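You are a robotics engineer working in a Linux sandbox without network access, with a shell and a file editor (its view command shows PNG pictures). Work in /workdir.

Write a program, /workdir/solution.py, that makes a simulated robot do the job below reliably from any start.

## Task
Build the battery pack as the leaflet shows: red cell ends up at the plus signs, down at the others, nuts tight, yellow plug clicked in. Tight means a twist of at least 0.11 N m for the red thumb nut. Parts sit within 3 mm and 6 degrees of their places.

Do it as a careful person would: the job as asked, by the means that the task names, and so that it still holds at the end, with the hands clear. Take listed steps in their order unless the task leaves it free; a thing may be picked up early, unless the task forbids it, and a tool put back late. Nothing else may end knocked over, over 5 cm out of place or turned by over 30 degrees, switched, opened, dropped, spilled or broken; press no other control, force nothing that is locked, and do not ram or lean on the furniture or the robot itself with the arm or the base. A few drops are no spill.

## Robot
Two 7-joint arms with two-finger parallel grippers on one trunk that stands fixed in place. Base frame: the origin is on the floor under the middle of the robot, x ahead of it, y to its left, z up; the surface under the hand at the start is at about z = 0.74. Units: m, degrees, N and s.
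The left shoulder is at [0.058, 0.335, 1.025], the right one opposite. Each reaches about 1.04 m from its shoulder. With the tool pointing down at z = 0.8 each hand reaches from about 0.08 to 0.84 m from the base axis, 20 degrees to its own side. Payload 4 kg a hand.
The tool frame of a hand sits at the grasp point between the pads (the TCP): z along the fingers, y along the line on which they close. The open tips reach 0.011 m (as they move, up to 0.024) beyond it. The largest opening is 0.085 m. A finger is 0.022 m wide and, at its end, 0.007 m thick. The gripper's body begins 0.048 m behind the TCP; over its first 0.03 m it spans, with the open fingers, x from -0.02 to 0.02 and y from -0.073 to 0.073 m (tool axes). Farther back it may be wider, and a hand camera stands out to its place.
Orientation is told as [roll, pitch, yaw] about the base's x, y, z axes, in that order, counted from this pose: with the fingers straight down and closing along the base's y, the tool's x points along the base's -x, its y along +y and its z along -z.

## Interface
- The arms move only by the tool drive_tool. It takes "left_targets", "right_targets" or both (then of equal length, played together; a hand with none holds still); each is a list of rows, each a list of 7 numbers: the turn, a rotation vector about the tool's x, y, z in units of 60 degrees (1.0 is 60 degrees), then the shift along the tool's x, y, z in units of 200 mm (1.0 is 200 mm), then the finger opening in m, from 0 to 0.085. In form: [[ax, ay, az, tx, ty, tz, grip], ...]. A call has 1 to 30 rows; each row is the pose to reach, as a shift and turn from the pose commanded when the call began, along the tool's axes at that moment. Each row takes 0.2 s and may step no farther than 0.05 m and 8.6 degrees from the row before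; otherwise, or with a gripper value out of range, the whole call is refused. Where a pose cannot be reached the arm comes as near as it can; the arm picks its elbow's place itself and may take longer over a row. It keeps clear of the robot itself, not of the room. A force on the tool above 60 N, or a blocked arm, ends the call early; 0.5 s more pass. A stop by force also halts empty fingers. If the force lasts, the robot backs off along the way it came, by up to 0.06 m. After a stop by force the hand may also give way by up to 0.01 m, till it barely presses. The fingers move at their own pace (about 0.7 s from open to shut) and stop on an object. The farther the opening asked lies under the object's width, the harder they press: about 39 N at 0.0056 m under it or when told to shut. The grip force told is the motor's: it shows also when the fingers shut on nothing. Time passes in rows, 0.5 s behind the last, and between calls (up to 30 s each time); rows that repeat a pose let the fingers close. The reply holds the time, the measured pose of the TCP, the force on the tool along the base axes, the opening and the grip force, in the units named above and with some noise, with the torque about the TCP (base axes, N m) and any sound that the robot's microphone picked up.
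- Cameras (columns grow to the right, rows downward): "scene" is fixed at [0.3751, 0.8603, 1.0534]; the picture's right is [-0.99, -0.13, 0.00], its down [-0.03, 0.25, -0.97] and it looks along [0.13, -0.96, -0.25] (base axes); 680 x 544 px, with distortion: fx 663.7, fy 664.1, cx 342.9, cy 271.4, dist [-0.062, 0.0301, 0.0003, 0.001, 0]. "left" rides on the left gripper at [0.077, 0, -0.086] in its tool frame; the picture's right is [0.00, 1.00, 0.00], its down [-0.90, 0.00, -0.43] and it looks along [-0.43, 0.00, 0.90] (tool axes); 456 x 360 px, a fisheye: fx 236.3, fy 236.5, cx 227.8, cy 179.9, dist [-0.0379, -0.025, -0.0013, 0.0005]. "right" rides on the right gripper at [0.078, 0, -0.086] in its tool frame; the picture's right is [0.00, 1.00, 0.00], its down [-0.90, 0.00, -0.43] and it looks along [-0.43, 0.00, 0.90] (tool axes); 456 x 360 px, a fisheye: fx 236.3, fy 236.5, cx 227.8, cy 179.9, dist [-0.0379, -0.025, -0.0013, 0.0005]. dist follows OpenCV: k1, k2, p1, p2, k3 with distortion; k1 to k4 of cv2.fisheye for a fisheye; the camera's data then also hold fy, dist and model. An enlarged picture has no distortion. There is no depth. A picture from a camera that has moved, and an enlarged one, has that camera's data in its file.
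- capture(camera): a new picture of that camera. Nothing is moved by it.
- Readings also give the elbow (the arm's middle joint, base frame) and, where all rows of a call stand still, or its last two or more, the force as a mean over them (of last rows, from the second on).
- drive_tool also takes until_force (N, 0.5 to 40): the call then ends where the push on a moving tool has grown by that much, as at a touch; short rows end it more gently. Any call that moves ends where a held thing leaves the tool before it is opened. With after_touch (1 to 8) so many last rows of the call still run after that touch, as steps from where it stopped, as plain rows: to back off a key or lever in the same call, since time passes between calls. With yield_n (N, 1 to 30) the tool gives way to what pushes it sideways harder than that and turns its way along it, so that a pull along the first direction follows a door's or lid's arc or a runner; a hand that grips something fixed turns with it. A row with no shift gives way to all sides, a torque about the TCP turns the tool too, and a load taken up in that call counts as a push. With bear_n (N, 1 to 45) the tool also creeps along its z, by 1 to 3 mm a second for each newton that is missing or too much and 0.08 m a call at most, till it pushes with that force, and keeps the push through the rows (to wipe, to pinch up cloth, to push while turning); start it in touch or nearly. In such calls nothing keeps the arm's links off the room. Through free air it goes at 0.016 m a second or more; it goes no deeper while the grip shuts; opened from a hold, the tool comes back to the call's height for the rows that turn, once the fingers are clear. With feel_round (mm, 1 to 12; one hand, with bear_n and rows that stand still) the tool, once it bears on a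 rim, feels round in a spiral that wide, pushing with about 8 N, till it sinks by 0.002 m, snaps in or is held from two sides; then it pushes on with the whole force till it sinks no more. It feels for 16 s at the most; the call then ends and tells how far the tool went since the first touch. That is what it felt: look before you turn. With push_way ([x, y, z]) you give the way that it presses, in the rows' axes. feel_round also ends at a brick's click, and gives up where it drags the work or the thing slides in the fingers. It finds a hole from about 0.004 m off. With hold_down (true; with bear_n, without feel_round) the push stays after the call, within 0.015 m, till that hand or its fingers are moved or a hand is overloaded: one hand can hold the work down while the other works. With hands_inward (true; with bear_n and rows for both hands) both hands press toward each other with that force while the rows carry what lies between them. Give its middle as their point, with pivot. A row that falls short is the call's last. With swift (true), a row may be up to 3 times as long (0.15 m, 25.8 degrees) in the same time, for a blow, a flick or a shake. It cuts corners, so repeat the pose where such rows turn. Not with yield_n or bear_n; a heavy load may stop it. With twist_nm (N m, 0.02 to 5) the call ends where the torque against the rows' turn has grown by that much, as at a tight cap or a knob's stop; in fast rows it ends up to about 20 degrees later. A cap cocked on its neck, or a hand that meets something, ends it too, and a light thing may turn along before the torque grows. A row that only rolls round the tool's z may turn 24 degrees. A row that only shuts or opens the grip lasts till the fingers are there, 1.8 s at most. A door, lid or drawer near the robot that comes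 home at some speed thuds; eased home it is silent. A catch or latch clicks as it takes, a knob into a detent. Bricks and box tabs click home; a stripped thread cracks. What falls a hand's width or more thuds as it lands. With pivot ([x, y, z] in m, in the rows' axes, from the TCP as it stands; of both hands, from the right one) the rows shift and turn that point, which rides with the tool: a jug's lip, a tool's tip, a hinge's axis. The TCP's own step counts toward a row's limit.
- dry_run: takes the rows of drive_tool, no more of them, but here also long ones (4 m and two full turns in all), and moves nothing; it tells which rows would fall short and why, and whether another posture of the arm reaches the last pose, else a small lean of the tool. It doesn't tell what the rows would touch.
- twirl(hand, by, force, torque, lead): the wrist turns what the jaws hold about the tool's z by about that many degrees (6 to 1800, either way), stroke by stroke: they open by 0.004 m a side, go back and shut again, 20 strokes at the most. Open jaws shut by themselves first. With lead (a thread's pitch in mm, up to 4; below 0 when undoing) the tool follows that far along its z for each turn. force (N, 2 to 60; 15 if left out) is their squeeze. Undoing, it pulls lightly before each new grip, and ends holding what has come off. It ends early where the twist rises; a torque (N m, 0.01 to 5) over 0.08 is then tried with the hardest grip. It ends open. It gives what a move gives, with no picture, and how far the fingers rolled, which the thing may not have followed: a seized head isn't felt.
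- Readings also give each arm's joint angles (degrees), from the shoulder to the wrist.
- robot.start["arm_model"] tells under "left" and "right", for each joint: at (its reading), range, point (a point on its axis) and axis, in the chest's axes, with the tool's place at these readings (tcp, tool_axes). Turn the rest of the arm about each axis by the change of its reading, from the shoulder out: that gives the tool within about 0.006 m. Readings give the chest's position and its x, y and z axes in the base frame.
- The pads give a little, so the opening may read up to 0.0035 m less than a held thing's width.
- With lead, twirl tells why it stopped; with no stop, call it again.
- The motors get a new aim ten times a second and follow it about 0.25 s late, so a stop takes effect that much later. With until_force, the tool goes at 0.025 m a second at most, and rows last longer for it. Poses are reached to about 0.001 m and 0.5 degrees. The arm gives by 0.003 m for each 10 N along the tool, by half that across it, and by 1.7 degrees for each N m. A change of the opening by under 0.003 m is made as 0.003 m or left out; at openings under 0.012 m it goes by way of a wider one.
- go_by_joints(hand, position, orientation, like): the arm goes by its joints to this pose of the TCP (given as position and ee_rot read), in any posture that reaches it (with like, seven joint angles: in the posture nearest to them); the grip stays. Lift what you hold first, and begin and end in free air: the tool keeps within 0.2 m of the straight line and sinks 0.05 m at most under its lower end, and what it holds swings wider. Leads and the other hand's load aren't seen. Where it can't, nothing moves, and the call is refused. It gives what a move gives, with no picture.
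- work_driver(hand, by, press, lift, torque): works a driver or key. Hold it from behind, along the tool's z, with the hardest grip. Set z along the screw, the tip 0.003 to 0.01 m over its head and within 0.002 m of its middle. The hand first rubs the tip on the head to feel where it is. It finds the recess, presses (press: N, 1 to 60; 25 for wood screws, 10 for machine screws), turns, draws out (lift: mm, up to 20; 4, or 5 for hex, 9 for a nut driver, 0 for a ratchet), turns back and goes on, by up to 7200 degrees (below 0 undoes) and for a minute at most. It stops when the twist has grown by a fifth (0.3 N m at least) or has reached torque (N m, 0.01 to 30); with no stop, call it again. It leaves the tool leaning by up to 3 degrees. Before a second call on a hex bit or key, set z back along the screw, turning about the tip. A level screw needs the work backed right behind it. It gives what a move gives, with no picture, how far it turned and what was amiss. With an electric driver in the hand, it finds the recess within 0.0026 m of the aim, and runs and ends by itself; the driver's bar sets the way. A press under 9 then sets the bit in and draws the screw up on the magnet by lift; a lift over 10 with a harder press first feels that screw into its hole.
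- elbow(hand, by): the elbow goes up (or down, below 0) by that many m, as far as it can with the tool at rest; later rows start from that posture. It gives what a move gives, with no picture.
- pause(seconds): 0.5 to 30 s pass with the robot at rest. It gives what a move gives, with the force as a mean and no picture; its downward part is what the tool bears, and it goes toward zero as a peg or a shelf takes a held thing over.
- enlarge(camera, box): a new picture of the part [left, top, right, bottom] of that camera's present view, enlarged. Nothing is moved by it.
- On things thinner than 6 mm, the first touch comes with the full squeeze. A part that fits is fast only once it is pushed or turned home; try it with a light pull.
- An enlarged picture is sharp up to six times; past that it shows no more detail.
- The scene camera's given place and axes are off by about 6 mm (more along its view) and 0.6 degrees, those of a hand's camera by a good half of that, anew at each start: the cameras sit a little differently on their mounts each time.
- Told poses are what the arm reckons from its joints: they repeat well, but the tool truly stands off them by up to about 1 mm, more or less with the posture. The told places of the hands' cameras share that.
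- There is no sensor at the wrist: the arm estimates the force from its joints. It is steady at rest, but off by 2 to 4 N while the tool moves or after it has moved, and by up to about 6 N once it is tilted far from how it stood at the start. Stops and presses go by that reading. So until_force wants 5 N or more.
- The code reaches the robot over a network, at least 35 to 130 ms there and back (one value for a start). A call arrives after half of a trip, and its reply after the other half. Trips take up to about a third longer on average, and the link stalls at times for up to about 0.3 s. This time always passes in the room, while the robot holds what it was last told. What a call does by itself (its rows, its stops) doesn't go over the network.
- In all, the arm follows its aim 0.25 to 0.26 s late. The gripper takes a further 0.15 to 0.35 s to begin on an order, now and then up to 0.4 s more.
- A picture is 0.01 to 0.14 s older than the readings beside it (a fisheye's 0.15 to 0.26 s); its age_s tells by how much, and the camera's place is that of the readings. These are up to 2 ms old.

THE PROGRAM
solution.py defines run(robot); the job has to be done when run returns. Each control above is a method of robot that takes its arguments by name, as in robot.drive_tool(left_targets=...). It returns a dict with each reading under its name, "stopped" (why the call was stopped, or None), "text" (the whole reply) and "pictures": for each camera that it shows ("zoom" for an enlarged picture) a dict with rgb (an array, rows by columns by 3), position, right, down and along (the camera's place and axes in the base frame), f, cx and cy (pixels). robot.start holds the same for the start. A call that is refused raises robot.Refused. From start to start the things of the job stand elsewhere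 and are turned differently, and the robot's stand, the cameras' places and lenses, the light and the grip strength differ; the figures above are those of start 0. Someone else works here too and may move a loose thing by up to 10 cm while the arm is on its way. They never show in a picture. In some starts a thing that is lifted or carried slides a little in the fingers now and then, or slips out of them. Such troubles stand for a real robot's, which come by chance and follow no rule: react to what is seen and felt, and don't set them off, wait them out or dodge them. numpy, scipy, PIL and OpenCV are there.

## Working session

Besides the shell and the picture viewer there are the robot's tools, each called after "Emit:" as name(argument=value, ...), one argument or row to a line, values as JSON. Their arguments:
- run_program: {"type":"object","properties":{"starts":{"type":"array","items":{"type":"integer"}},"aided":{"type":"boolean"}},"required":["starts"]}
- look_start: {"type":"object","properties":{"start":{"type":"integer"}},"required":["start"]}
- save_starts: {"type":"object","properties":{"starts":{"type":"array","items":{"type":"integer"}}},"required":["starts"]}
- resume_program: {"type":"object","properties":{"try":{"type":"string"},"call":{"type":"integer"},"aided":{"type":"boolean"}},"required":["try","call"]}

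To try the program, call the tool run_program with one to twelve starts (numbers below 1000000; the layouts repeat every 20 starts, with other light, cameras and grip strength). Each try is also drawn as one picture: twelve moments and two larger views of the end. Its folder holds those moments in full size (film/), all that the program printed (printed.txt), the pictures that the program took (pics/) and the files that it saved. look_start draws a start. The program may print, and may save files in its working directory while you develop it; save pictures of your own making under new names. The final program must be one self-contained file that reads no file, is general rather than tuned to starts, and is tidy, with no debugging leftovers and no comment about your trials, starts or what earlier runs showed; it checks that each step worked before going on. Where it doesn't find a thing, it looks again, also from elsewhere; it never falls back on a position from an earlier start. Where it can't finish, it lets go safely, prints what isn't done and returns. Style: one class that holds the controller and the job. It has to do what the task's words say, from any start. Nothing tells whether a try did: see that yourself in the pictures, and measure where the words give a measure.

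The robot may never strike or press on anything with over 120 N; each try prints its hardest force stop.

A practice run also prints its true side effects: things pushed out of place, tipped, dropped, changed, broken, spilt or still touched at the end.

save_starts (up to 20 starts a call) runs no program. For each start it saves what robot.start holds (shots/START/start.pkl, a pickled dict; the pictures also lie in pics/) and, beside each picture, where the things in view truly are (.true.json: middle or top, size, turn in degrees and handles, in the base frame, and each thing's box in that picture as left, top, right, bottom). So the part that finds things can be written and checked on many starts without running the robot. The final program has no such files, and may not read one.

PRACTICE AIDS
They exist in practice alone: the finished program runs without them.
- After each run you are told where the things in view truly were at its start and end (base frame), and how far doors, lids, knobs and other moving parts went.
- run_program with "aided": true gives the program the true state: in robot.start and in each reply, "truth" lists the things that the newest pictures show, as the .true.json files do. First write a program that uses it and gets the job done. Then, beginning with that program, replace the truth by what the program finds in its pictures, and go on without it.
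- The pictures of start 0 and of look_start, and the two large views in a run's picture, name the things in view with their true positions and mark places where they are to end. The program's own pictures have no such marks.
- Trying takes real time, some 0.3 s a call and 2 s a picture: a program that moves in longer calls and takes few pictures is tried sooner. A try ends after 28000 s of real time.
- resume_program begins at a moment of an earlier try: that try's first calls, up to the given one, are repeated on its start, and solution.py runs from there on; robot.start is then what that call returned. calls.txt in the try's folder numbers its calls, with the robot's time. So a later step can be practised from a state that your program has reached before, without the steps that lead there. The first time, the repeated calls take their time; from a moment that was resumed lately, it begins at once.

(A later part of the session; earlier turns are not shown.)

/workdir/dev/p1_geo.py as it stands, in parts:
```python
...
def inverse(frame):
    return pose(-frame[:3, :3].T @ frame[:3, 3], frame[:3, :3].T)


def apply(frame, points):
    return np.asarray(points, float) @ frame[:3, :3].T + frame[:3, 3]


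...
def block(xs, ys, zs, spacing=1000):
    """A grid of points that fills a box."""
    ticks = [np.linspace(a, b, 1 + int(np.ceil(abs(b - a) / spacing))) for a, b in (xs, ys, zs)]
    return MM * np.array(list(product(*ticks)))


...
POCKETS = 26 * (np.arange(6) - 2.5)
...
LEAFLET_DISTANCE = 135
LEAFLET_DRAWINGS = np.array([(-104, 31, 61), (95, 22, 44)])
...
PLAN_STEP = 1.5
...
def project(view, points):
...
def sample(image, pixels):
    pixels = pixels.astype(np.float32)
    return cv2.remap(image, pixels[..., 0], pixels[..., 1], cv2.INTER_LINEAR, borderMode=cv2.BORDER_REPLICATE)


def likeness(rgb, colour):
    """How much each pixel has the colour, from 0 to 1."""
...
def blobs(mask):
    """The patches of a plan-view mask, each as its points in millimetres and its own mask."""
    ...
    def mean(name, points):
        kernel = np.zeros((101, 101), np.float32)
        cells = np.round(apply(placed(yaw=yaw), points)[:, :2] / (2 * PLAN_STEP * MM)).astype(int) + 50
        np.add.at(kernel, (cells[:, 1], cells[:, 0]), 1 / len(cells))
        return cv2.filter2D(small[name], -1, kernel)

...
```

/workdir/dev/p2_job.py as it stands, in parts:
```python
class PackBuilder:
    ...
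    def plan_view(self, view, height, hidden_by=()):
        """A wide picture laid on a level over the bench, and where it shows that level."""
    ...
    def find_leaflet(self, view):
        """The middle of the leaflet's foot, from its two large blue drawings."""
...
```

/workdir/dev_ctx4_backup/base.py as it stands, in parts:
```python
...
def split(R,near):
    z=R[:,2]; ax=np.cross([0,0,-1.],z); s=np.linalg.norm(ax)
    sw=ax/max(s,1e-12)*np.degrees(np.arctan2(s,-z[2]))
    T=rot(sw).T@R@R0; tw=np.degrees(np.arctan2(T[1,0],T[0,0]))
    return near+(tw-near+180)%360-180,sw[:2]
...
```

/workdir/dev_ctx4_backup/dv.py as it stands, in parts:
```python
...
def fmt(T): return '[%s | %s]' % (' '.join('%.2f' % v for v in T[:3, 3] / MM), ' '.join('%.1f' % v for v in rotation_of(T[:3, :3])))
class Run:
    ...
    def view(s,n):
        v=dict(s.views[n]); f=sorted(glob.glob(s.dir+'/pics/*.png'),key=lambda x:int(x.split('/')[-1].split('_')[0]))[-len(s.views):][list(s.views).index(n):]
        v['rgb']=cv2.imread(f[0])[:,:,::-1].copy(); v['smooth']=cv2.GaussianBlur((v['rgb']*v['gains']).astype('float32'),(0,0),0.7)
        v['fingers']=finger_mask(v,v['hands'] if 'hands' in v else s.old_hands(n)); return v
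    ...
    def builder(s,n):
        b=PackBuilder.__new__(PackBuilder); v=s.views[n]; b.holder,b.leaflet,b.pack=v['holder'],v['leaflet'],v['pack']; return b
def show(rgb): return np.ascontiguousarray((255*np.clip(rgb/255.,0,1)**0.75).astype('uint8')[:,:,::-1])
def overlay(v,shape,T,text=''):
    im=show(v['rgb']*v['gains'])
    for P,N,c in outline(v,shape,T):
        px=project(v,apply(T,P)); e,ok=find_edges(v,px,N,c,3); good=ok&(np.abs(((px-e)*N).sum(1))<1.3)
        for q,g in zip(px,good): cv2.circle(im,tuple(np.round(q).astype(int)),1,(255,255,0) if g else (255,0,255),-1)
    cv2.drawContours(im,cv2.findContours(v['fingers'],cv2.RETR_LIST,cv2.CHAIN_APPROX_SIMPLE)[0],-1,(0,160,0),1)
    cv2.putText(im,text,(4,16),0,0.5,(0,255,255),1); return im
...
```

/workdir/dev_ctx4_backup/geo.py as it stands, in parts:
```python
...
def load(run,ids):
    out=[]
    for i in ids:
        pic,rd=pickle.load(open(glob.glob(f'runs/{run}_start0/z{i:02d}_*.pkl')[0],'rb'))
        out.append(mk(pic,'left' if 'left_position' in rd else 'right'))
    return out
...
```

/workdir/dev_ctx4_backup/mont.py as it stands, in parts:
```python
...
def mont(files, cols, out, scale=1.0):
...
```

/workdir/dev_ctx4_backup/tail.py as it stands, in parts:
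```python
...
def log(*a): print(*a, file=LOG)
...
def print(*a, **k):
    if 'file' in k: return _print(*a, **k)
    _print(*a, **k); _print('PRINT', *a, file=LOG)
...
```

View /workdir/dev/m.png

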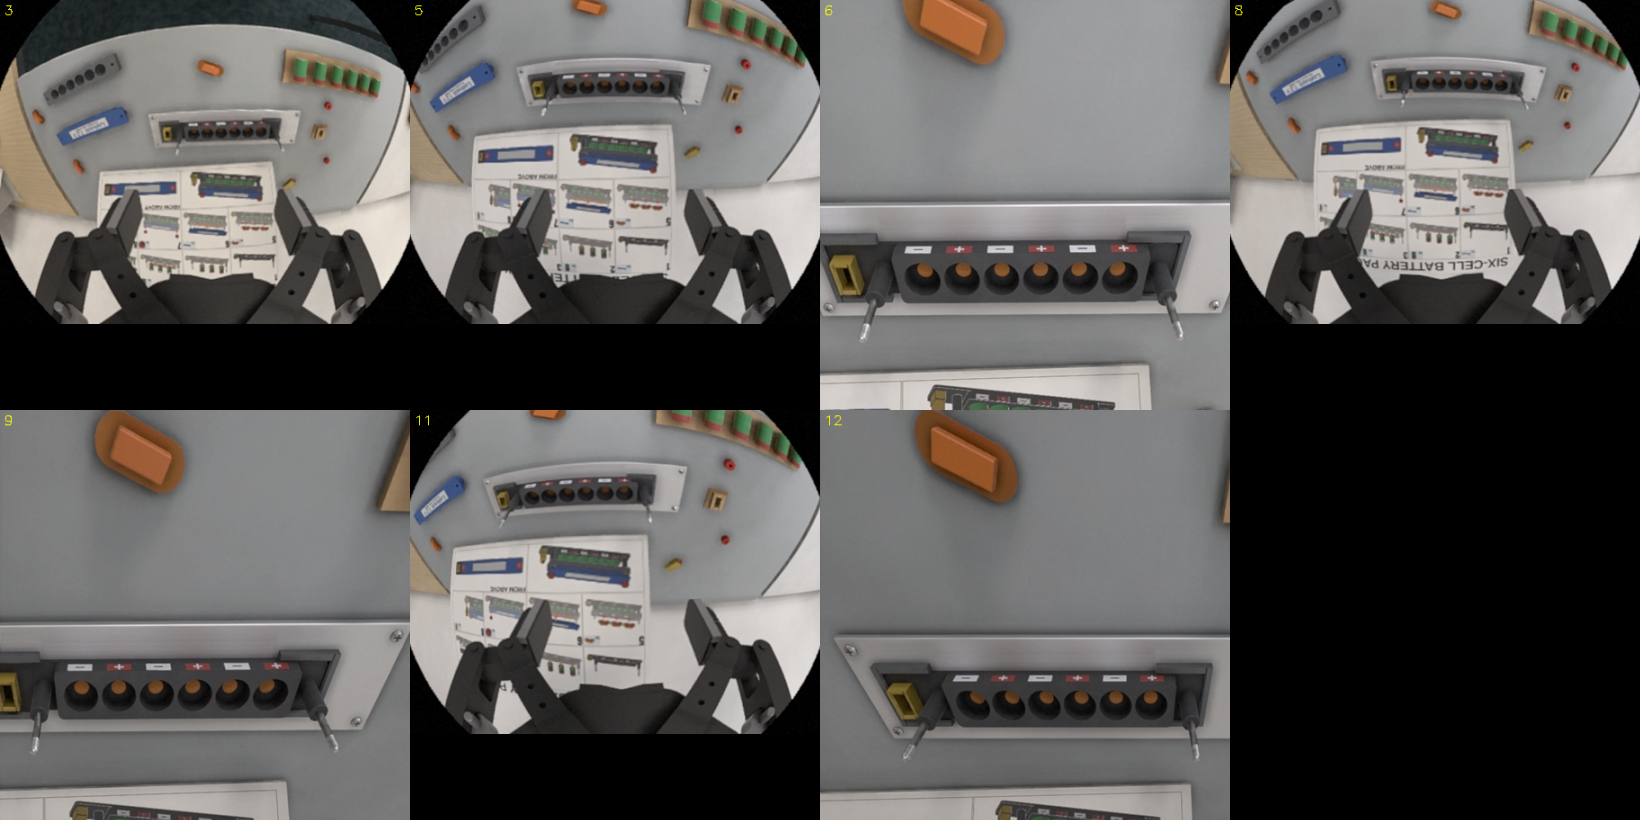

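```bash
cd /workdir && cat > dev/t8.py <<'EOF'
import sys; sys.path.insert(0,'dev')
from dv import *
for d in sorted(glob.glob('runs/012_*')):
    r=Run('012:'+d.split('start')[1])
    ns=sorted(r.views)
    v=r.view(5); face=r.view(6); b=r.builder(6)
    v['smooth']=cv2.GaussianBlur((v['rgb']*face['gains']).astype('float32'),(0,0),0.7)
    out=[]
    for drawing in LEAFLET_DRAWINGS:
        rgb, seen = b.plan_view(v, drawing[2])
        patches = [(points.mean(0).round(),round(len(points)*2.25)) for points, _ in blobs((likeness(rgb, "blue") > 0.5) & seen) if len(points) * PLAN_STEP ** 2 > 300]
        expected = drawing[:2] + [0, LEAFLET_DISTANCE]
        out.append([(p-expected,a) for p,a in patches if np.linalg.norm(p-expected)<140])
    signs = [project(face, apply(b.holder, block((x - 7, x + 7), (-18, -18), (5, 25), 1))) for x in POCKETS]
    print(d[-3:], np.array([likeness(sample(face["smooth"], sign[None]), "red").mean() for sign in signs]), b.find_leaflet(v) is not None and fmt(inverse(b.holder)@b.find_leaflet(v)), [[(p.tolist(),a) for p,a in o] for o in out])
EOF
python3 dev/t8.py
```

```text
201 [0.27 0.   0.33 0.   0.38 0.  ] [-6.13 131.53 0.00 | 0.0 0.0 2.1] [[([-13.0, -7.0], 3056)], [([-1.0, 0.0], 4466)]]
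202 [0.39 0.   0.36 0.   0.35 0.  ] [25.96 116.00 0.00 | 0.0 0.0 -2.2] [[([25.0, -15.0], 2781)], [([29.0, -23.0], 4052)]]
203 [0.39 0.   0.38 0.   0.36 0.  ] [23.82 110.55 0.00 | 0.0 0.0 7.2] [[([18.0, -38.0], 2619)], [([23.0, -13.0], 3470)]]
204 [0.32 0.   0.34 0.   0.36 0.  ] [46.70 134.90 0.00 | 0.0 0.0 2.7] [[([42.0, -5.0], 2840)], [([49.0, 4.0], 3942)]]
205 [0.27 0.   0.27 0.   0.3  0.  ] False [[([97.0, -48.0], 2293)], [([97.0, -34.0], 2943), ([-103.0, -17.0], 2673)]]
207 [0.34 0.   0.36 0.   0.35 0.  ] [-5.73 139.63 0.00 | 0.0 0.0 2.2] [[([-11.0, 1.0], 3062)], [([-2.0, 8.0], 4298)]]
208 [0.38 0.   0.37 0.   0.38 0.  ] [34.58 128.16 0.00 | 0.0 0.0 3.0] [[([32.0, -12.0], 2761)], [([35.0, -2.0], 3712)]]
209 [0.33 0.   0.32 0.   0.37 0.  ] [-3.66 138.46 0.00 | 0.0 0.0 0.3] [[([-8.0, 3.0], 2664)], [([1.0, 4.0], 3627)]]
211 [0.36 0.   0.33 0.   0.34 0.  ] [-12.82 121.21 0.00 | 0.0 0.0 3.0] [[([-17.0, -19.0], 2666)], [([-12.0, -9.0], 3728)]]
214 [0.37 0.   0.36 0.   0.36 0.  ] [-3.41 134.88 0.00 | 0.0 0.0 1.2] [[([-7.0, -2.0], 2837)], [([-1.0, 2.0], 3825)]]
216 [0.36 0.   0.32 0.   0.29 0.  ] [-3.75 130.83 0.00 | 0.0 0.0 4.0] [[([-7.0, -11.0], 2583)], [([-5.0, 2.0], 3260)]]
217 [0.4  0.   0.38 0.   0.37 0.  ] [55.80 102.30 0.00 | 0.0 0.0 4.3] [[([50.0, -41.0], 2612)], [([58.0, -26.0], 3359)]]
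```

```bash
cd /workdir && cat dev/truth.py; python3 - <<'EOF'
import json,glob,numpy as np
for s in range(20):
    T={}
    for f in glob.glob(f'shots/{s}/pics/*.true.json'):
        d=json.load(open(f))
        for t in (d if isinstance(d,list) else d.get('things',d)):
            T[t['name']]=t
    h=T['cell holder']; l=[t for n,t in T.items() if 'leaf' in n]
    if s==0: print(T.keys()); print(l)
    a=np.radians(h['yaw']); R=np.array([[np.cos(a),-np.sin(a)],[np.sin(a),np.cos(a)]])
    print(s,np.round(h['centre'],3),h['yaw'],[(np.round(R.T@(np.array(t['centre'])-h['centre'])[:2]*1000),round(t['yaw']-h['yaw'])) for t in l])
EOF
```

```text
import json,glob
def things(s):
    th={}
    for f in sorted(glob.glob(f'shots/{s%20}/pics/*.true.json')):
        for t in json.load(open(f))['things']:
            p=t['centre']; th[(t['name'],p[0],p[1])]=t
    return [t for k,t in sorted(th.items())]
if __name__=='__main__':
    import numpy as np
    for s in range(20):
        T=things(s); H=[t for t in T if t['name']=='cell holder']
        out=[]
        for t in T:
            if t['name']=='green cell': continue
            out.append('%s(%.2f,%.2f,%d)'%(t['name'].split()[-1],t['centre'][0],t['centre'][1],t['yaw']))
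        print(s,' '.join(out))Traceback (most recent call last):
  File "<stdin>", line 8, in <module>
KeyError: 'cell holder'
```

```bash
cd /workdir && for s in 201 202 203 204 207 208 209 211 214 216 217; do echo "== $s"; grep -h "fit locate" runs/012_start$s/log.txt | awk '{for(i=1;i<=NF;i++) if($i=="q") printf "%s ", $(i+1)}'; echo; grep -h "fit locate" runs/012_start$s/log.txt | sed 's/.* d \[//' | awk '{printf "(%s %s %s) ", $1,$2,$7}'; echo; done
```

```text
== 201
0.90 0.93 0.92 0.75 0.85 0.75 0.85 0.53 0.65 0.92 0.73 0.97 
(-0.07 0.21 -0.0]) (0.52 0.23 -0.0]) (-0.13 -0.20 -0.1]) (0.03 0.29 0.1]) (-0.17 -0.05 0.0]) (0.21 0.06 0.0]) (0.00 -0.06 0.0]) (-0.30 -0.34 0.2]) (0.04 -0.02 0.0]) (0.07 0.12 -0.1]) (-0.02 0.03 0.1]) (-1.67 -0.08 0.0]) 
== 202
1.00 0.93 0.96 0.61 0.98 0.91 0.84 0.98 1.00 0.98 0.83 1.00 
(0.11 -0.16 -0.0]) (0.12 0.16 -0.1]) (0.29 0.48 0.2]) (-0.21 -0.19 -0.1]) (0.42 0.12 0.1]) (-0.02 -0.02 -0.1]) (0.02 0.01 0.1]) (-0.01 -0.09 0.0]) (-0.09 0.07 -0.1]) (-0.03 -0.02 0.0]) (-0.42 -0.89 -0.0]) (-0.09 0.22 -0.0]) 
== 203
0.96 1.00 0.96 0.96 0.62 0.89 0.98 0.93 1.00 0.96 0.91 1.00 1.00 
(0.01 -0.10 0.0]) (0.30 -0.06 0.1]) (0.39 0.18 -0.0]) (-0.14 -0.05 0.0]) (0.06 0.20 -0.0]) (-0.02 -0.14 0.0]) (-0.00 0.29 0.0]) (0.03 0.12 0.0]) (-0.13 0.06 -0.0]) (-0.12 -0.16 0.0]) (0.15 0.10 -0.1]) (-1.05 -0.87 0.0]) (-0.71 -0.91 -0.0]) 
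== 204
0.95 0.83 0.88 0.86 0.84 0.83 0.86 0.70 0.81 0.86 0.71 0.86 0.83 1.00 
(0.12 0.19 0.1]) (0.30 0.19 0.1]) (-0.16 -0.50 -0.1]) (-0.22 0.51 -0.2]) (0.54 0.46 0.2]) (0.06 -0.16 0.0]) (-0.23 0.26 -0.0]) (0.00 -0.24 -0.1]) (0.07 0.16 0.1]) (-0.38 -0.04 -0.0]) (0.06 0.04 0.0]) (-0.37 -0.45 0.0]) (0.05 -0.70 -0.0]) (0.04 0.14 -0.0]) 
== 207
0.83 0.88 0.85 0.80 0.87 0.87 0.72 0.63 0.83 0.86 0.86 
(0.23 0.12 -0.1]) (-0.09 -0.09 0.1]) (0.00 0.00 -0.1]) (0.10 0.19 0.1]) (0.03 0.15 -0.1]) (0.19 0.04 0.1]) (-0.13 -0.13 0.0]) (-0.12 0.20 0.0]) (0.07 -0.04 0.0]) (-0.94 0.73 -0.0]) (-0.02 -1.11 -0.0]) 
== 208
0.53 0.88 0.84 0.52 0.66 0.45 0.70 0.83 0.86 0.88 0.81 0.88 0.90 0.90 1.00 
(-0.08 0.19 -0.1]) (0.07 -0.16 0.1]) (0.22 0.03 -0.1]) (0.16 0.02 -0.0]) (0.12 0.01 0.1]) (0.15 0.26 -0.1]) (0.12 0.17 -0.1]) (0.03 0.32 0.1]) (0.09 0.07 -0.0]) (-0.06 -0.15 0.0]) (-0.16 0.13 -0.1]) (0.26 0.00 -0.0]) (-0.22 -0.28 -0.0]) (0.24 -0.32 -0.0]) (-0.56 -0.36 -0.0]) 
== 209
0.93 0.95 0.95 0.90 0.67 0.69 0.96 1.00 
(0.35 0.11 0.1]) (0.10 0.07 -0.0]) (0.11 -0.56 0.1]) (-0.12 0.13 -0.1]) (0.22 0.04 -0.0]) (-0.38 -0.30 0.1]) (0.41 0.94 0.0]) (0.11 -0.87 -0.0]) 
== 211
0.86 0.82 0.88 0.86 0.79 0.84 0.88 0.89 0.79 0.86 
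(0.23 -0.20 0.0]) (0.58 0.12 0.1]) (-0.18 0.04 -0.1]) (-0.09 0.09 -0.1]) (0.12 0.18 -0.1]) (-0.09 -0.13 0.1]) (-0.01 0.11 -0.1]) (-0.19 -0.13 0.1]) (0.10 0.18 -0.0]) (-0.02 0.02 0.0]) 
== 214
1.00 0.96 0.98 1.00 1.00 1.00 1.00 1.00 1.00 1.00 
(0.05 -0.12 0.0]) (0.01 0.10 -0.0]) (0.19 0.55 0.0]) (0.31 -0.30 -0.2]) (-0.04 0.05 0.1]) (0.04 0.12 0.1]) (0.02 0.10 0.0]) (-0.09 -0.09 -0.1]) (-0.86 -0.29 0.0]) (0.36 -0.23 -0.0]) 
== 216
0.91 0.91 0.80 0.89 0.93 0.93 0.96 0.54 0.77 0.88 0.95 0.95 0.91 0.80 0.95 1.00 0.00 0.20 0.25 0.10 0.00 0.00 
(0.06 0.17 0.0]) (0.16 -0.28 0.2]) (0.25 0.01 -0.0]) (-0.52 0.66 -0.1]) (0.08 0.22 -0.1]) (-0.08 -0.17 -0.1]) (-0.01 0.16 0.1]) (0.11 -0.16 -0.0]) (0.28 -0.11 0.1]) (-0.77 0.13 -0.0]) (-0.00 -0.12 0.0]) (0.04 0.14 0.1]) (0.23 -0.64 -0.3]) (-0.23 0.03 -0.0]) (0.12 0.20 0.0]) (0.82 0.04 -0.0]) (0.00 0.00 0.0]) (-0.71 -0.28 -0.0]) (-0.91 -0.25 -0.0]) (-0.94 0.00 -0.0]) (0.00 0.00 0.0]) (0.00 0.00 0.0]) 
== 217
0.91 0.68 0.91 0.93 0.95 0.78 0.74 0.91 0.95 0.93 0.78 1.00 0.90 
(-0.30 0.05 0.2]) (-0.06 0.05 -0.0]) (0.50 0.13 -0.1]) (0.23 0.07 0.0]) (-0.04 0.28 -0.1]) (-0.06 0.12 0.0]) (0.05 -0.20 0.1]) (0.07 0.13 -0.1]) (-0.13 0.05 0.1]) (-0.03 0.06 -0.1]) (-0.04 0.03 -0.0]) (-0.25 -0.24 0.0]) (-0.87 -0.67 -0.0]) 
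```

```bash
cd /workdir && ls runs/011_start109; for d in runs/011_* runs/012_*; do python3 - $d <<'EOF'
import sys,re
L=open(sys.argv[1]+'/log.txt').read().split('\n')
last=None
for i,l in enumerate(L):
    if 'take_hold' in l and 'set_fingers' in l: last=l
    if 'slipped' in l and not any(x.startswith('DROP') for x in L[max(0,i-8):i]):
        print(sys.argv[1][-3:],l[15:], '| grip', last.split()[:2] if last else None); 
        for x in [x for x in L[i-4:i] if re.match(r'\d',x)][-2:]: print('     ',x[:330])
EOF
done
```

```text
calls.txt
dev.pkl
film.png
log.txt
printed.txt
solution.py
109 the cell slipped out of the left hand. | grip ['96', 't196']
      96 t196 set_fingers<take_hold<close_on<pic l 1 [590.  153.6 778.6] [-0.1, -0.1, -3.8] F [0.6, 2.7, 1.7] T [-0.49, 0.16, 0.1] o22.9 j4 81 j7 144 
      97 t197 pick<fetch<fetch_upright l 3 [590.7 153.7 803.7] [-0.1, -0.1, -3.7] F [-0.2, 3.0, 0.4] T [-0.59, -0.03, -0.16] o0.0 j4 80 j7 145 ['stopped in row 3 (left hand): the held thing left the tool; the commanded pose is now the measured one']
109 the frame slipped out of the right hand. | grip ['338', 't675']
      346 t688 travel<line_up r 15 [710.7 -61.1 879.9] [-0.1, 7.8, -96.5] F [0.4, 0.2, 1.8] T [-0.14, -0.02, -0.14] o0.0 j4 35 j7 77 ['heard: thud', 'stopped in row 12 (right hand): the held thing left the tool; the commanded pose is now the measured one']
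112 the cell slipped out of the right hand. | grip ['66', 't131']
      76 t151 travel<line_up r 18 [560.  -66.6 897.8] [0.2, 5.8, -84.8] F [3.2, 0.6, -0.6] T [-0.12, 0.62, 0.31] o0.0 j4 76 j7 68 ['heard: thud', 'stopped in row 8 (right hand): the held thing left the tool; the commanded pose is now the measured one']
201 the link slipped out of the right hand. | grip ['353', 't632']
      354 t633 call<pick<fetch r 3 [ 387.  -154.5  797.5] [-0.1, 0.1, -45.0] F [-0.1, -2.1, 0.4] T [0.12, -0.06, -0.02] o12.0 j4 121 j7 150 
      355 t636 call<travel<line_up r 16 [389.3  58.6 890.1] [0.0, -0.3, -94.5] F [0.1, -1.9, 1.7] T [0.05, -0.17, -0.03] o0.0 j4 88 j7 72 ['heard: thud', 'stopped in row 12 (right hand): the held thing left the tool; the commanded pose is now the measured one']
204 the cell slipped out of the right hand. | grip ['71', 't133']
      78 t148 call<line_up r 2 [408.3  47.3 857.9] [0.0, 5.0, -96.1] F [-1.1, -0.4, -0.7] T [-0.14, -0.06, 0.04] o22.8 j4 94 j7 61 
      79 t149 call<line_up r 3 [455.3  42.4 858.5] [0.0, 5.0, -96.1] F [-0.6, 1.0, -0.7] T [-0.27, 0.1, -0.01] o0.0 j4 87 j7 65 ['stopped in row 3 (right hand): the held thing left the tool; the commanded pose is now the measured one']
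204 the cell slipped out of the left hand. | grip ['136', 't263']
      136 t263 call<set_fingers<take_hold<close_o l 1 [339.1 199.5 778.8] [0.0, 0.0, -7.1] F [-1.4, 1.3, 2.5] T [-0.11, 0.0, 0.09] o22.8 j4 132 j7 132 
      137 t264 call<pick<fetch<fetch_upright l 3 [339.7 199.5 804.4] [0.0, -0.1, -7.0] F [-0.3, 0.9, 1.3] T [0.03, 0.12, -0.06] o0.0 j4 130 j7 135 ['stopped in row 3 (left hand): the held thing left the tool; the commanded pose is now the measured one']
204 the cell slipped out of the right hand. | grip ['171', 't328']
      179 t343 call<line_up r 3 [453.   -8.4 857.3] [0.0, 0.3, -96.1] F [0.3, 1.4, 0.3] T [-0.36, 0.25, 0.14] o19.6 j4 91 j7 78 
      180 t344 call<line_up r 9 [453.1  -8.3 856.9] [0.0, 0.3, -96.1] F [-1.0, 0.0, 0.1] T [-0.13, 0.01, 0.09] o0.0 j4 91 j7 78 ['stopped in row 1 (right hand): the held thing left the tool; the commanded pose is now the measured one']
207 the cell slipped out of the left hand. | grip ['231', 't413']
      232 t414 call<pick<fetch<fetch_upright l 3 [464.8 363.9 805.1] [0.2, 0.0, 172.6] F [-0.6, -0.1, -0.7] T [-0.18, -0.16, -0.05] o20.5 j4 112 j7 -17 
      233 t415 call<travel<fetch_upright l 28 [464.5 363.5 812.3] [0.1, 0.0, 172.5] F [-0.2, 0.1, -0.3] T [-0.16, -0.15, -0.04] o0.0 j4 112 j7 -16 ['stopped in row 1 (left hand): the held thing left the tool; the commanded pose is now the measured one']
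207 the frame slipped out of the right hand. | grip ['342', 't612']
      342 t612 call<set_fingers<take_hold<close_o r 1 [ 512.2 -127.5  766.4] [-0.1, 0.0, -92.6] F [-1.4, 0.9, 1.9] T [-0.03, -0.12, 0.01] o36.1 j4 97 j7 101 
      343 t614 call<pick<fetch r 3 [ 512.1 -127.8  791.8] [-0.1, 0.0, -92.6] F [0.5, 1.7, 0.4] T [-0.31, 0.0, 0.12] o25.5 j4 96 j7 99 ['stopped in row 3 (right hand): the held thing left the tool; the commanded pose is now the measured one']
207 the link slipped out of the right hand. | grip ['441', 't755']
      442 t756 call<pick<fetch r 3 [ 582.4 -195.9  797.3] [0.1, 0.0, 169.3] F [-0.6, -0.9, 0.1] T [-0.05, -0.04, 0.02] o12.2 j4 87 j7 17 
      443 t759 call<travel<line_up r 24 [502.1 -93.6 890.1] [0.1, -0.2, -127.2] F [-0.2, 0.2, 2.1] T [-0.01, -0.09, -0.1] o0.0 j4 90 j7 58 ['heard: thud', 'stopped in row 14 (right hand): the held thing left the tool; the commanded pose is now the measured one']
217 the nut slipped out of the left hand. | grip ['536', 't1070']
      537 t1071 call<pick<relay<fetch l 3 [713.5 343.5 794.2] [0.0, 0.1, 110.1] F [-1.6, -0.2, -2.3] T [-0.06, -0.14, -0.3] o15.6 j4 53 j7 67 
      538 t1075 call<travel<put_down<relay<fetch l 30 [509.5 145.2 890.2] [-0.1, 0.1, -174.9] F [-0.4, -0.9, -1.9] T [0.07, 0.01, -0.12] o0.0 j4 92 j7 -23 ['heard: thud', 'stopped in row 18 (left hand): the held thing left the tool; the commanded pose is now the measured one']
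```

```bash
cd /workdir && show(){ awk -v n="^$2 t" '$0~n{f=1} f&&/TRUE|PRINT|=== STEP|PICK|seated/{print substr($0,1,150); if(++k>='$3')exit}' runs/012_start$1/log.txt; echo; }; show 201 355 3; show 207 443 3; show 217 538 4; show 204 79 5; show 204 180 5; show 207 343 3; show 207 233 3; grep -h -A12 -i "side effect" runs/011_start109/printed.txt | head
```

```text
   TRUE copper link [-21. -86.   8.] yaw 196 tilt 0 [0.74, 0.755]
PRINT Trouble: the link slipped out of the right hand.
PICK link [578.78 -387.22 740.91 | 1.0 -4.3 84.2] right cost 13.6 [0.00 0.00 31.50 | 0.0 0.0 180.0]

   TRUE copper link [ 95. -85.   8.] yaw 120 tilt 0 [0.74, 0.755]
PRINT Trouble: the link slipped out of the right hand.
=== STEP link [52.00 0.00 53.00 | 0.0 0.0 0.0] after call 443 t 759 cpu 23

   TRUE red thumb nut [-312.  -88.   16.] yaw -72 tilt 90 [0.748, 0.763]
PRINT Trouble: the nut slipped out of the left hand.
PRINT Trouble: no nut was found that can be picked up.
PRINT Trouble: no nut was found that can be picked up.

   TRUE green cell [-89. -64.  12.] yaw -51 tilt 90 [0.738, 0.765]
PRINT Trouble: the cell slipped out of the right hand.
   TRUE green cell [-85. -70.  12.] yaw -51 tilt 90 [0.735, 0.767]
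   seated False
   seated False

   TRUE green cell [-53.   5.  34.] yaw -56 tilt 91 [0.762, 0.785]
PRINT Trouble: the cell slipped out of the right hand.
=== STEP cell [39.00 0.00 31.00 | 0.0 -90.0 0.0] after call 180 t 344 cpu 8
PICK cell [307.87 224.75 753.26 | 16.3 -1.5 -172.2] left cost 29.0 [-14.50 0.00 18.37 | 0.0 0.0 0.0]
   TRUE green cell [-229. -169.   42.] yaw 212 tilt 103 [0.761, 0.801]

PRINT Trouble: the frame slipped out of the right hand.
PICK frame [512.58 -128.43 739.43 | -0.0 0.0 84.8] right cost 0.0 [0.00 0.00 26.96 | 0.0 0.0 180.0]
   TRUE grey cell frame [111. -77.  32.] yaw 169 tilt 0 [0.765, 0.779]

PRINT Trouble: the cell slipped out of the left hand.
PICK cell [457.95 364.65 761.05 | -3.4 -2.9 -8.6] left cost 1.5 [14.50 -0.00 18.37 | 0.0 0.0 180.0]
   TRUE green cell [-384.  -79.   19.] yaw -15 tilt 90 [0.747, 0.772]
```

```bash
cd /workdir && python3 - <<'EOF'
import glob,re
for d in sorted(glob.glob('runs/012_*')):
    L=open(d+'/log.txt').read().split('\n')
    for i,l in enumerate(L):
        if l.startswith('DROP') and ' cell ' not in l and ' frame ' not in l:
            tr=[];fits=[];pr=[]
            for x in L[i+1:]:
                if x.startswith(('===','DROP')): break
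                if 'TRUE' in x and not tr: tr.append(re.sub(r'\s+',' ',x[x.index('['):x.rindex('[')]))
                m=re.match(r'\s+fit examine \w+ \[(\d+)\] (x\d+) q ([\d.]+)',x)
                if m: fits.append(m[1]+':'+m[3])
                if x.startswith('FAILED'): pr.append('FAIL')
            print(d[-3:],l.split()[1],[round(float(v)) for v in l[l.index('[')+1:l.index('|')].split()],'->',*tr,fits[:3],*pr)
EOF
```

```text
201 link [160, -85, 118] -> [160. -71. 8.] yaw 229 tilt 0  ['348:1.00', '360:1.00']
201 link [0, -85, 90] -> [-29. -89. 8.] yaw 202 tilt 0  ['401:0.40', '404:1.00']
201 cover [0, -51, 96] -> [ -1. -102. 7.] yaw -5 tilt 180  ['513:0.60', '523:0.59'] FAIL
201 nut [-61, -85, 123] -> [-293. -73. 8.] yaw 39 tilt 90  ['575:0.40', '592:0.35'] FAIL
202 link [92, -85, 118] -> [ 69. -31. 15.] yaw 172 tilt 118  ['407:0.40', '410:1.00']
202 cover [0, -17, 96] -> [ 21. -228. -733.] yaw 192 tilt 0  [] FAIL
202 nut [-17, -85, 122] -> [-29. -87. 6.] yaw 263 tilt 0  ['592:0.78']
202 plug [116, -17, 90] -> [152. -67. 6.] yaw -63 tilt 90  [] FAIL
203 link [-52, -85, 90] -> [-51. -86. 7.] yaw 180 tilt 0  ['397:1.00']
203 link [108, -85, 118] -> [109. -85. 7.] yaw -14 tilt 0  ['436:1.00']
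203 link [52, -17, 90] -> [ 99. -58. 6.] yaw 31 tilt 180  ['491:0.88', '503:0.88'] FAIL
203 nut [-267, -85, 122] -> ['558:0.80']
203 nut [-28, -85, 122] -> ['601:0.80'] FAIL
204 link [232, -12, 119] -> [231. 15. 9.] yaw 79 tilt 0  ['488:1.00']
204 link [47, -85, 119] -> [ 67. -34. 15.] yaw 160 tilt 0  ['531:0.98', '546:0.82'] FAIL
204 nut [-306, -27, 122] -> [-306. 3. 8.] yaw -5 tilt 0  ['638:0.80'] FAIL
204 nut [12, -85, 123] -> [-10. -85. 7.] yaw 98 tilt 0  ['696:0.75'] FAIL
204 plug [72, -80, 124] -> [ 73. -163. 7.] yaw 141 tilt 90  ['779:0.97']
207 link [-52, 0, 62] -> [-52. 0. 60.] yaw -1 tilt 0  []
207 link [189, -19, 88] -> [186. -16. 8.] yaw 73 tilt 0  ['436:0.99'] FAIL
207 cover [38, -85, 123] -> [ 55. -83. 7.] yaw -4 tilt 0  ['490:1.00']
207 nut [92, -85, 96] -> [-38. -49. 6.] yaw -28 tilt 180  ['574:0.65', '583:0.66'] FAIL
207 plug [-155, -56, 130] -> [-97. -55. 6.] yaw 159 tilt 90  ['606:0.91', '619:0.91'] FAIL
208 link [315, 83, 118] -> [321. 85. 8.] yaw 142 tilt 0  ['406:1.00']
208 link [52, 0, 62] -> [52. 0. 60.] yaw 180 tilt 0  []
208 cover [366, -85, 123] -> [368. -88. 7.] yaw -44 tilt 0  ['481:0.96']
208 plug [116, -85, 90] -> [ 116. -121. 10.] yaw 0 tilt 90  ['626:0.44', '645:0.54'] FAIL
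209 link [-52, 0, 90] -> [-52. -0. 58.] yaw 0 tilt 0  []
209 link [52, -17, 90] -> [ 77. -61. 6.] yaw 3 tilt 0  ['437:0.98', '450:0.95'] FAIL
209 cover [0, -85, 96] -> [ 3. -66. 16.] yaw 10 tilt 38  ['478:0.71', '495:0.42'] FAIL
209 nut [-276, -37, 24] -> [-276. -37. 30.] yaw 225 tilt 0  ['522:0.74']
211 cover [0, -51, 96] -> [ -4. -36. 18.] yaw 179 tilt 145  ['630:0.33', '647:0.25'] FAIL
211 nut [-107, -85, 122] -> [-117. -59. 6.] yaw 126 tilt 180  ['682:0.75'] FAIL
214 link [179, -93, 87] -> [ -1. -85. 97.] yaw 180 tilt 0  ['425:1.00']
214 link [52, -85, 90] -> [ 49. -85. 8.] yaw 169 tilt 0  ['468:1.00']
214 nut [-267, 86, 17] -> [-267. 85. 32.] yaw 153 tilt 0  ['536:0.79']
214 nut [-76, -85, 123] -> [-79. -87. 6.] yaw -36 tilt 0  ['584:0.83', '598:0.83'] FAIL
214 plug [116, -85, 90] -> [113. -55. 6.] yaw -15 tilt 90  ['641:0.95', '663:0.94'] FAIL
216 link [-52, -85, 90] -> [-50. -84. 8.] yaw 180 tilt 0  ['472:1.00'] FAIL
216 link [-51, -85, 118] -> [-52. -84. 33.] yaw 189 tilt 0  ['575:1.00', '614:1.00'] FAIL
216 nut [-239, -50, 122] -> [-265. -75. 6.] yaw 238 tilt 180  ['739:0.70', '748:0.67'] FAIL
217 link [98, -160, 25] -> [ 98. -161. 33.] yaw 178 tilt 0  ['393:0.99']
217 plug [57, -77, 127] -> [ 77. -181. 6.] yaw -58 tilt 90  ['627:0.98'] FAIL
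```

```bash
cd /workdir && cat > dev/dv2.py <<'EOF'
"""python3 dev/dv2.py RUN start:n start:n ... [raw]"""
import sys; sys.path.insert(0,'dev')
from dv import *
ims=[]; raw='raw' in sys.argv
for a in sys.argv[2:]:
    if ':' not in a: continue
    s,n=a.split(':'); n=int(n); r=Run(sys.argv[1]+':'+s)
    F=[f for f in r.fits if n in f[2]]; v=r.view(n)
    if F and not raw:
        f=max(F,key=lambda f:f[-1][1]); ims.append(overlay(v,f[3],f[-1][0],'%s %s %s q%.2f'%(a,f[0],f[1],f[-1][1])))
    else:
        ims.append(show(v['rgb']*v['gains'])); cv2.putText(ims[-1],a,(4,16),0,0.5,(0,255,255),1)
mont(ims,min(5,len(ims)),'dev/m.png',0.7 if len(ims)>4 else 0.9)
EOF
python3 dev/dv2.py 012 raw 207:574 211:682 216:739 214:584 202:592 201:575 203:491 202:407 208:626 208:645 201:513 209:478 211:630 214:641 204:546
```

```text
(no output)
```

View /workdir/dev/m.png

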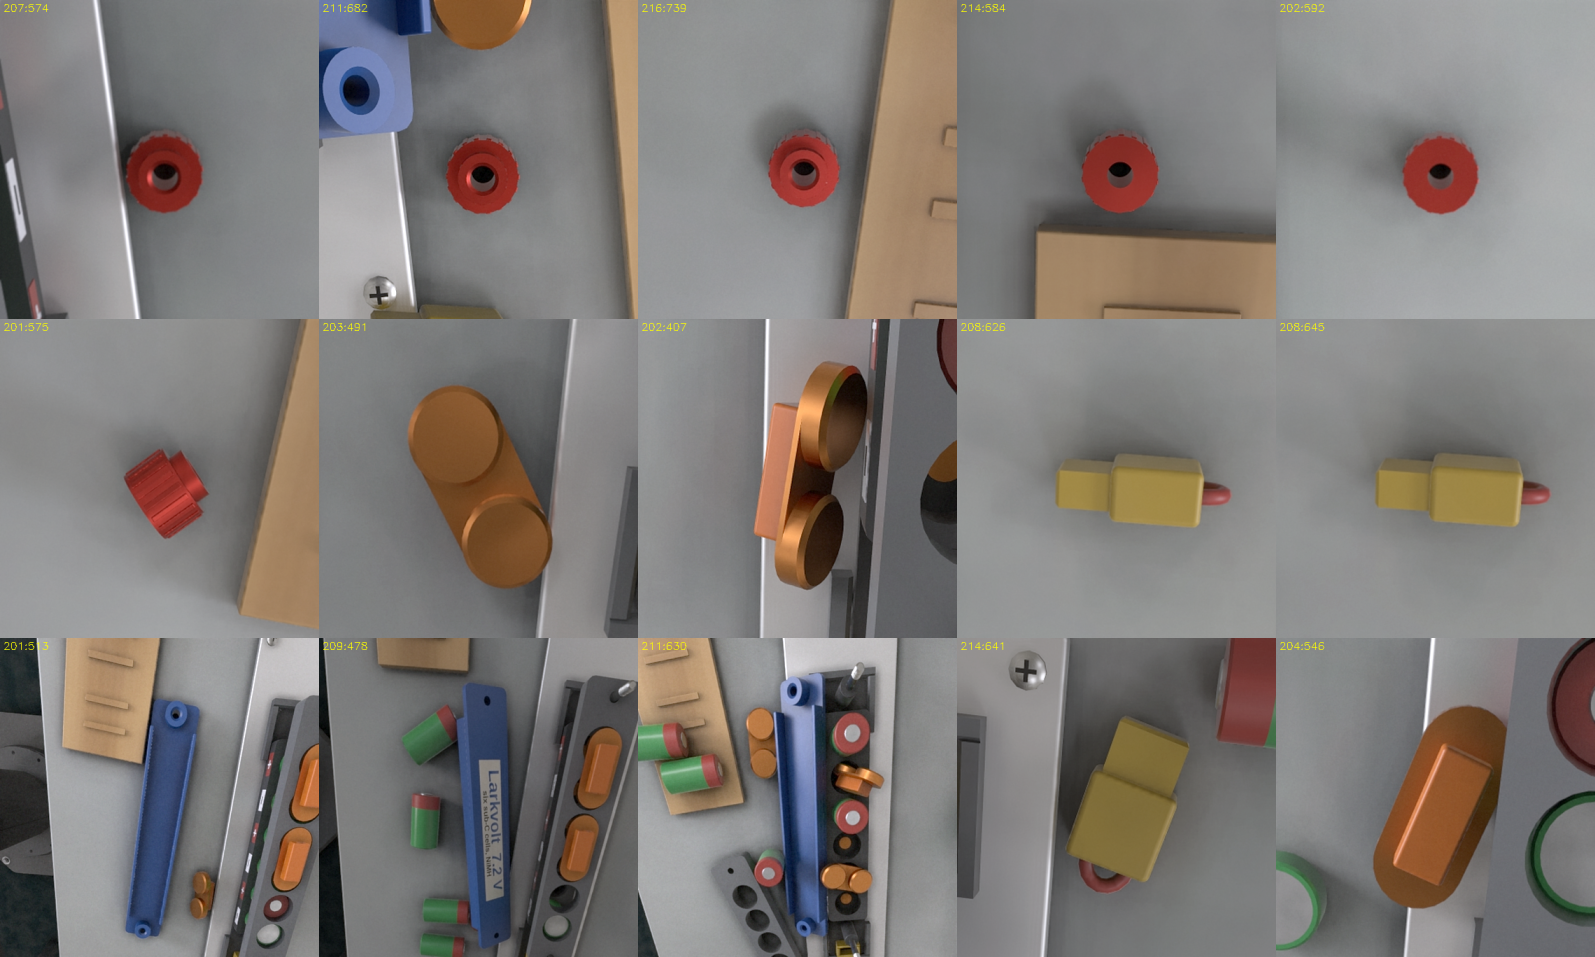

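```bash
cd /workdir && for s in 207 211 216 214 204 202; do echo $s $(grep -E "fit (pick|find_at_seat|measure_held) nut" runs/012_start$s/log.txt | awk '{printf "%s%s:%s ", substr($2,1,4),$4,$7}'); done; for s in 203 207 208 204; do echo $s $(grep -E "fit (pick|examine) plug" runs/012_start$s/log.txt | awk '{printf "%s%s%s:%s ", substr($2,1,4),$4,$5,$7}'); done; python3 - <<'EOF'
import pickle,numpy as np
d=pickle.load(open('/workdir/shots/0/start.pkl','rb'))
m=d['arm_model']['left']; print({k:(v if k!='joints' else '') for k,v in m.items()})
for j in m.get('joints',[]): print(j)
EOF
```

```text
207 pick[519]:0.88 meas[525]:1.00 find[536]:0.50 find[538]:0.68 find[540]:0.77 find[549]:0.51 find[551]:0.61 pick[560]:0.91 pick[576]:0.35 pick[585]:0.36
211 pick[663]:0.00 pick[670]:0.92 pick[684]:0.76 pick[693]:0.72 pick[702]:0.77 pick[711]:0.73
216 pick[727]:0.91 pick[741]:0.83 pick[751]:0.78 pick[761]:0.72 pick[771]:0.76 pick[781]:0.76
214 pick[525]:0.86 pick[538]:0.83 meas[544]:0.98 find[555]:0.50 find[557]:0.71 pick[570]:0.91 pick[587]:0.93 pick[601]:0.88
204 pick[626]:0.90 pick[640]:0.91 meas[646]:0.97 find[658]:0.61 find[660]:0.75 find[662]:0.67 find[671]:0.50 find[673]:0.65 pick[682]:0.83 pick[698]:0.91 meas[704]:0.85 find[722]:0.51 find[724]:0.75 find[726]:0.71 find[739]:0.53 find[741]:0.71
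202 pick[547]:0.92 meas[553]:1.00 find[567]:0.97 find[569]:0.84 pick[578]:0.82 pick[594]:0.84 meas[600]:1.00 find[616]:0.95 find[618]:0.77
203 exam[612]x1:0.96 pick[614]x7:0.72 exam[621]x1:0.96 pick[623]x7:0.73 exam[635]x1:0.96 pick[637]x7:0.70
207 exam[590]x1:0.97 pick[592]x1:0.90 exam[606]x5:0.91 pick[610]x1:0.86 exam[619]x5:0.91 pick[623]x1:0.87
208 exam[595]x5:0.92 pick[598]x1:0.95 exam[626]x56:0.44 exam[645]x56:0.54 pick[647]x7:0.78
204 exam[750]x5:0.93 pick[752]x1:0.94 exam[779]x1:0.97 pick[781]x1:0.94
{'at': [-21.26, 31.05, -37.16, 82.68, 19.06, 72.63, 162.35], 'range': [[-175.0, 175.0], [-126.0, 126.0], [-175.0, 175.0], [2.0, 145.0], [-175.0, 175.0], [-117.0, 117.0], [-175.0, 175.0]], 'point': [[0.06, 0.33, -0.1284], [0.0581, 0.335, 0.0], [0.1569, 0.3803, 0.1802], [0.2568, 0.4137, 0.3624], [0.4451, 0.3476, 0.3022], [0.5414, 0.3168, 0.2706], [0.5414, 0.3167, 0.1031]], 'axis': [[0.0, 0.0, -1.0], [-0.3627, 0.9319, 0.0], [0.4807, 0.1871, 0.8567], [0.1933, 0.9304, -0.3116], [0.9096, -0.2889, -0.2985], [0.3028, 0.9531, 0.0001], [0.0, 0.0001, -1.0]], 'slides': [False, False, False, False, False, False, False], 'tcp': [0.5414, 0.3167, -0.0389], 'tool_axes': [[-1.0, -0.0004, 0.0], [-0.0004, 1.0, 0.0001], [0.0, 0.0001, -1.0]]}
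```

```bash
cd /workdir && python3 dev/dv2.py 012 207:536 207:538 204:658 204:660 202:567 211:684 216:741 214:587 204:698 207:576 203:614 203:612 207:610 208:647 211:663; grep -A14 "fit examine plug \[612" runs/012_start203/log.txt | cut -c1-170 | head -8; grep -A8 "fit pick plug \[610" runs/012_start207/log.txt | cut -c1-200;  grep -E "find_at_seat nut" runs/012_start204/log.txt | cut -c1-150 | head -4
```

```text
   fit examine plug [612] x1 q 0.96 [612.17 183.56 746.10 | -0.3 1.1 -16.4] d [-0.19 0.16 -0.89 | -0.4 1.1 -0.6]
PICK plug [612.17 183.56 746.10 | -0.3 1.1 -16.4] left cost 7.9 [-13.00 0.00 20.00 | 0.0 0.0 0.0]
613 t1219 call<travel<pick<fetch<fetch_uprig l 25 [599.6 187.1 816.4] [-0.1, -0.1, -16.2] F [0.1, -0.1, 0.1] T [-0.08, -0.01, -0.15] o37.2 j4 79 j7 153 
   fit pick plug [614] x7 q 0.72 [612.86 183.28 746.36 | 0.4 0.2 -16.5] d [0.74 -0.08 0.28 | 0.8 -0.8 -0.1]
615 t1220 call<settle<close_on<pick<fetch<fe l 3 [600.7 187.3 785.7] [-0.2, 0.0, -16.7] F [0.2, -0.1, -0.1] T [-0.11, 0.02, 0.01] o37.2 j4 80 j7 152 
   settled 0.80 mm 0.31 deg
616 t1222 call<close_on<pick<fetch<fetch_upr l 5 [600.9 189.2 768.7] [0.1, -0.2, -16.6] F [0.8, 1.1, 5.1] T [0.26, 0.12, 0.01] o38.0 j4 81 j7 152 
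PRINT Trouble: the left hand met something on its way to the plug.
   fit pick plug [610] x1 q 0.86 [513.61 89.69 747.69 | -1.0 -0.3 -104.3] d [0.41 -0.02 -0.24 | 0.5 1.0 -0.1]
611 t1200 call<settle<close_on<pick<relay<fe l 3 [507.4  65.6 793.4] [0.1, -7.9, 75.6] F [-1.4, -0.6, 0.9] T [0.05, -0.18, -0.01] o30.0 j4 87 j7 58 
   settled 0.67 mm 0.15 deg
612 t1201 call<close_on<pick<relay<fetch<fet l 5 [507.8  64.8 788. ] [-0.5, -8.0, 75.9] F [-2.2, -0.5, 1.9] T [0.02, -0.34, -0.16] o30.0 j4 87 j7 57 ["stopped in row 4 (left hand): the force on the to
PRINT Trouble: the left hand met something on its way to the plug.
613 t1205 call<travel<search<fetch<fetch_upr l 16 [ 517.3  296.3 1023.7] [0.3, -0.3, 89.6] F [-1.4, -1.3, 1.1] T [0.16, -0.24, -0.03] o30.0 j4 83 j7 83 
   spot plug 614 []
615 t1208 call<travel<search<fetch<fetch_upr l 13 [ 560.9   71.1 1022.5] [0.2, 0.1, 90.3] F [0.1, 0.6, 0.3] T [-0.11, 0.08, -0.03] o30.0 j4 59 j7 59 
   spot plug 616 ['[512.88 80.39 745.84 | 0.0 -0.0 77.2]']
   fit find_at_seat nut [658] x4 q 0.61 [461.52 70.88 815.17 | 4.8 -2.8 -96.1] d [-0.03 -0.72 3.91 | 4.7 1.5 -0.1]
   fit find_at_seat nut [660] x4 q 0.75 [462.08 71.64 814.12 | 3.7 5.9 -97.7] d [-0.84 -0.25 2.85 | -1.7 5.9 -1.8]
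   fit find_at_seat nut [662] x4 q 0.67 [461.97 71.53 813.93 | 2.8 6.0 -97.3] d [-0.73 -0.34 2.67 | -2.3 5.3 -1.4]
   fit find_at_seat nut [671] x4 q 0.50 [460.93 69.76 815.80 | 2.8 -0.3 -94.6] d [1.15 -1.19 4.54 | 1.9 1.7 1.5]
```

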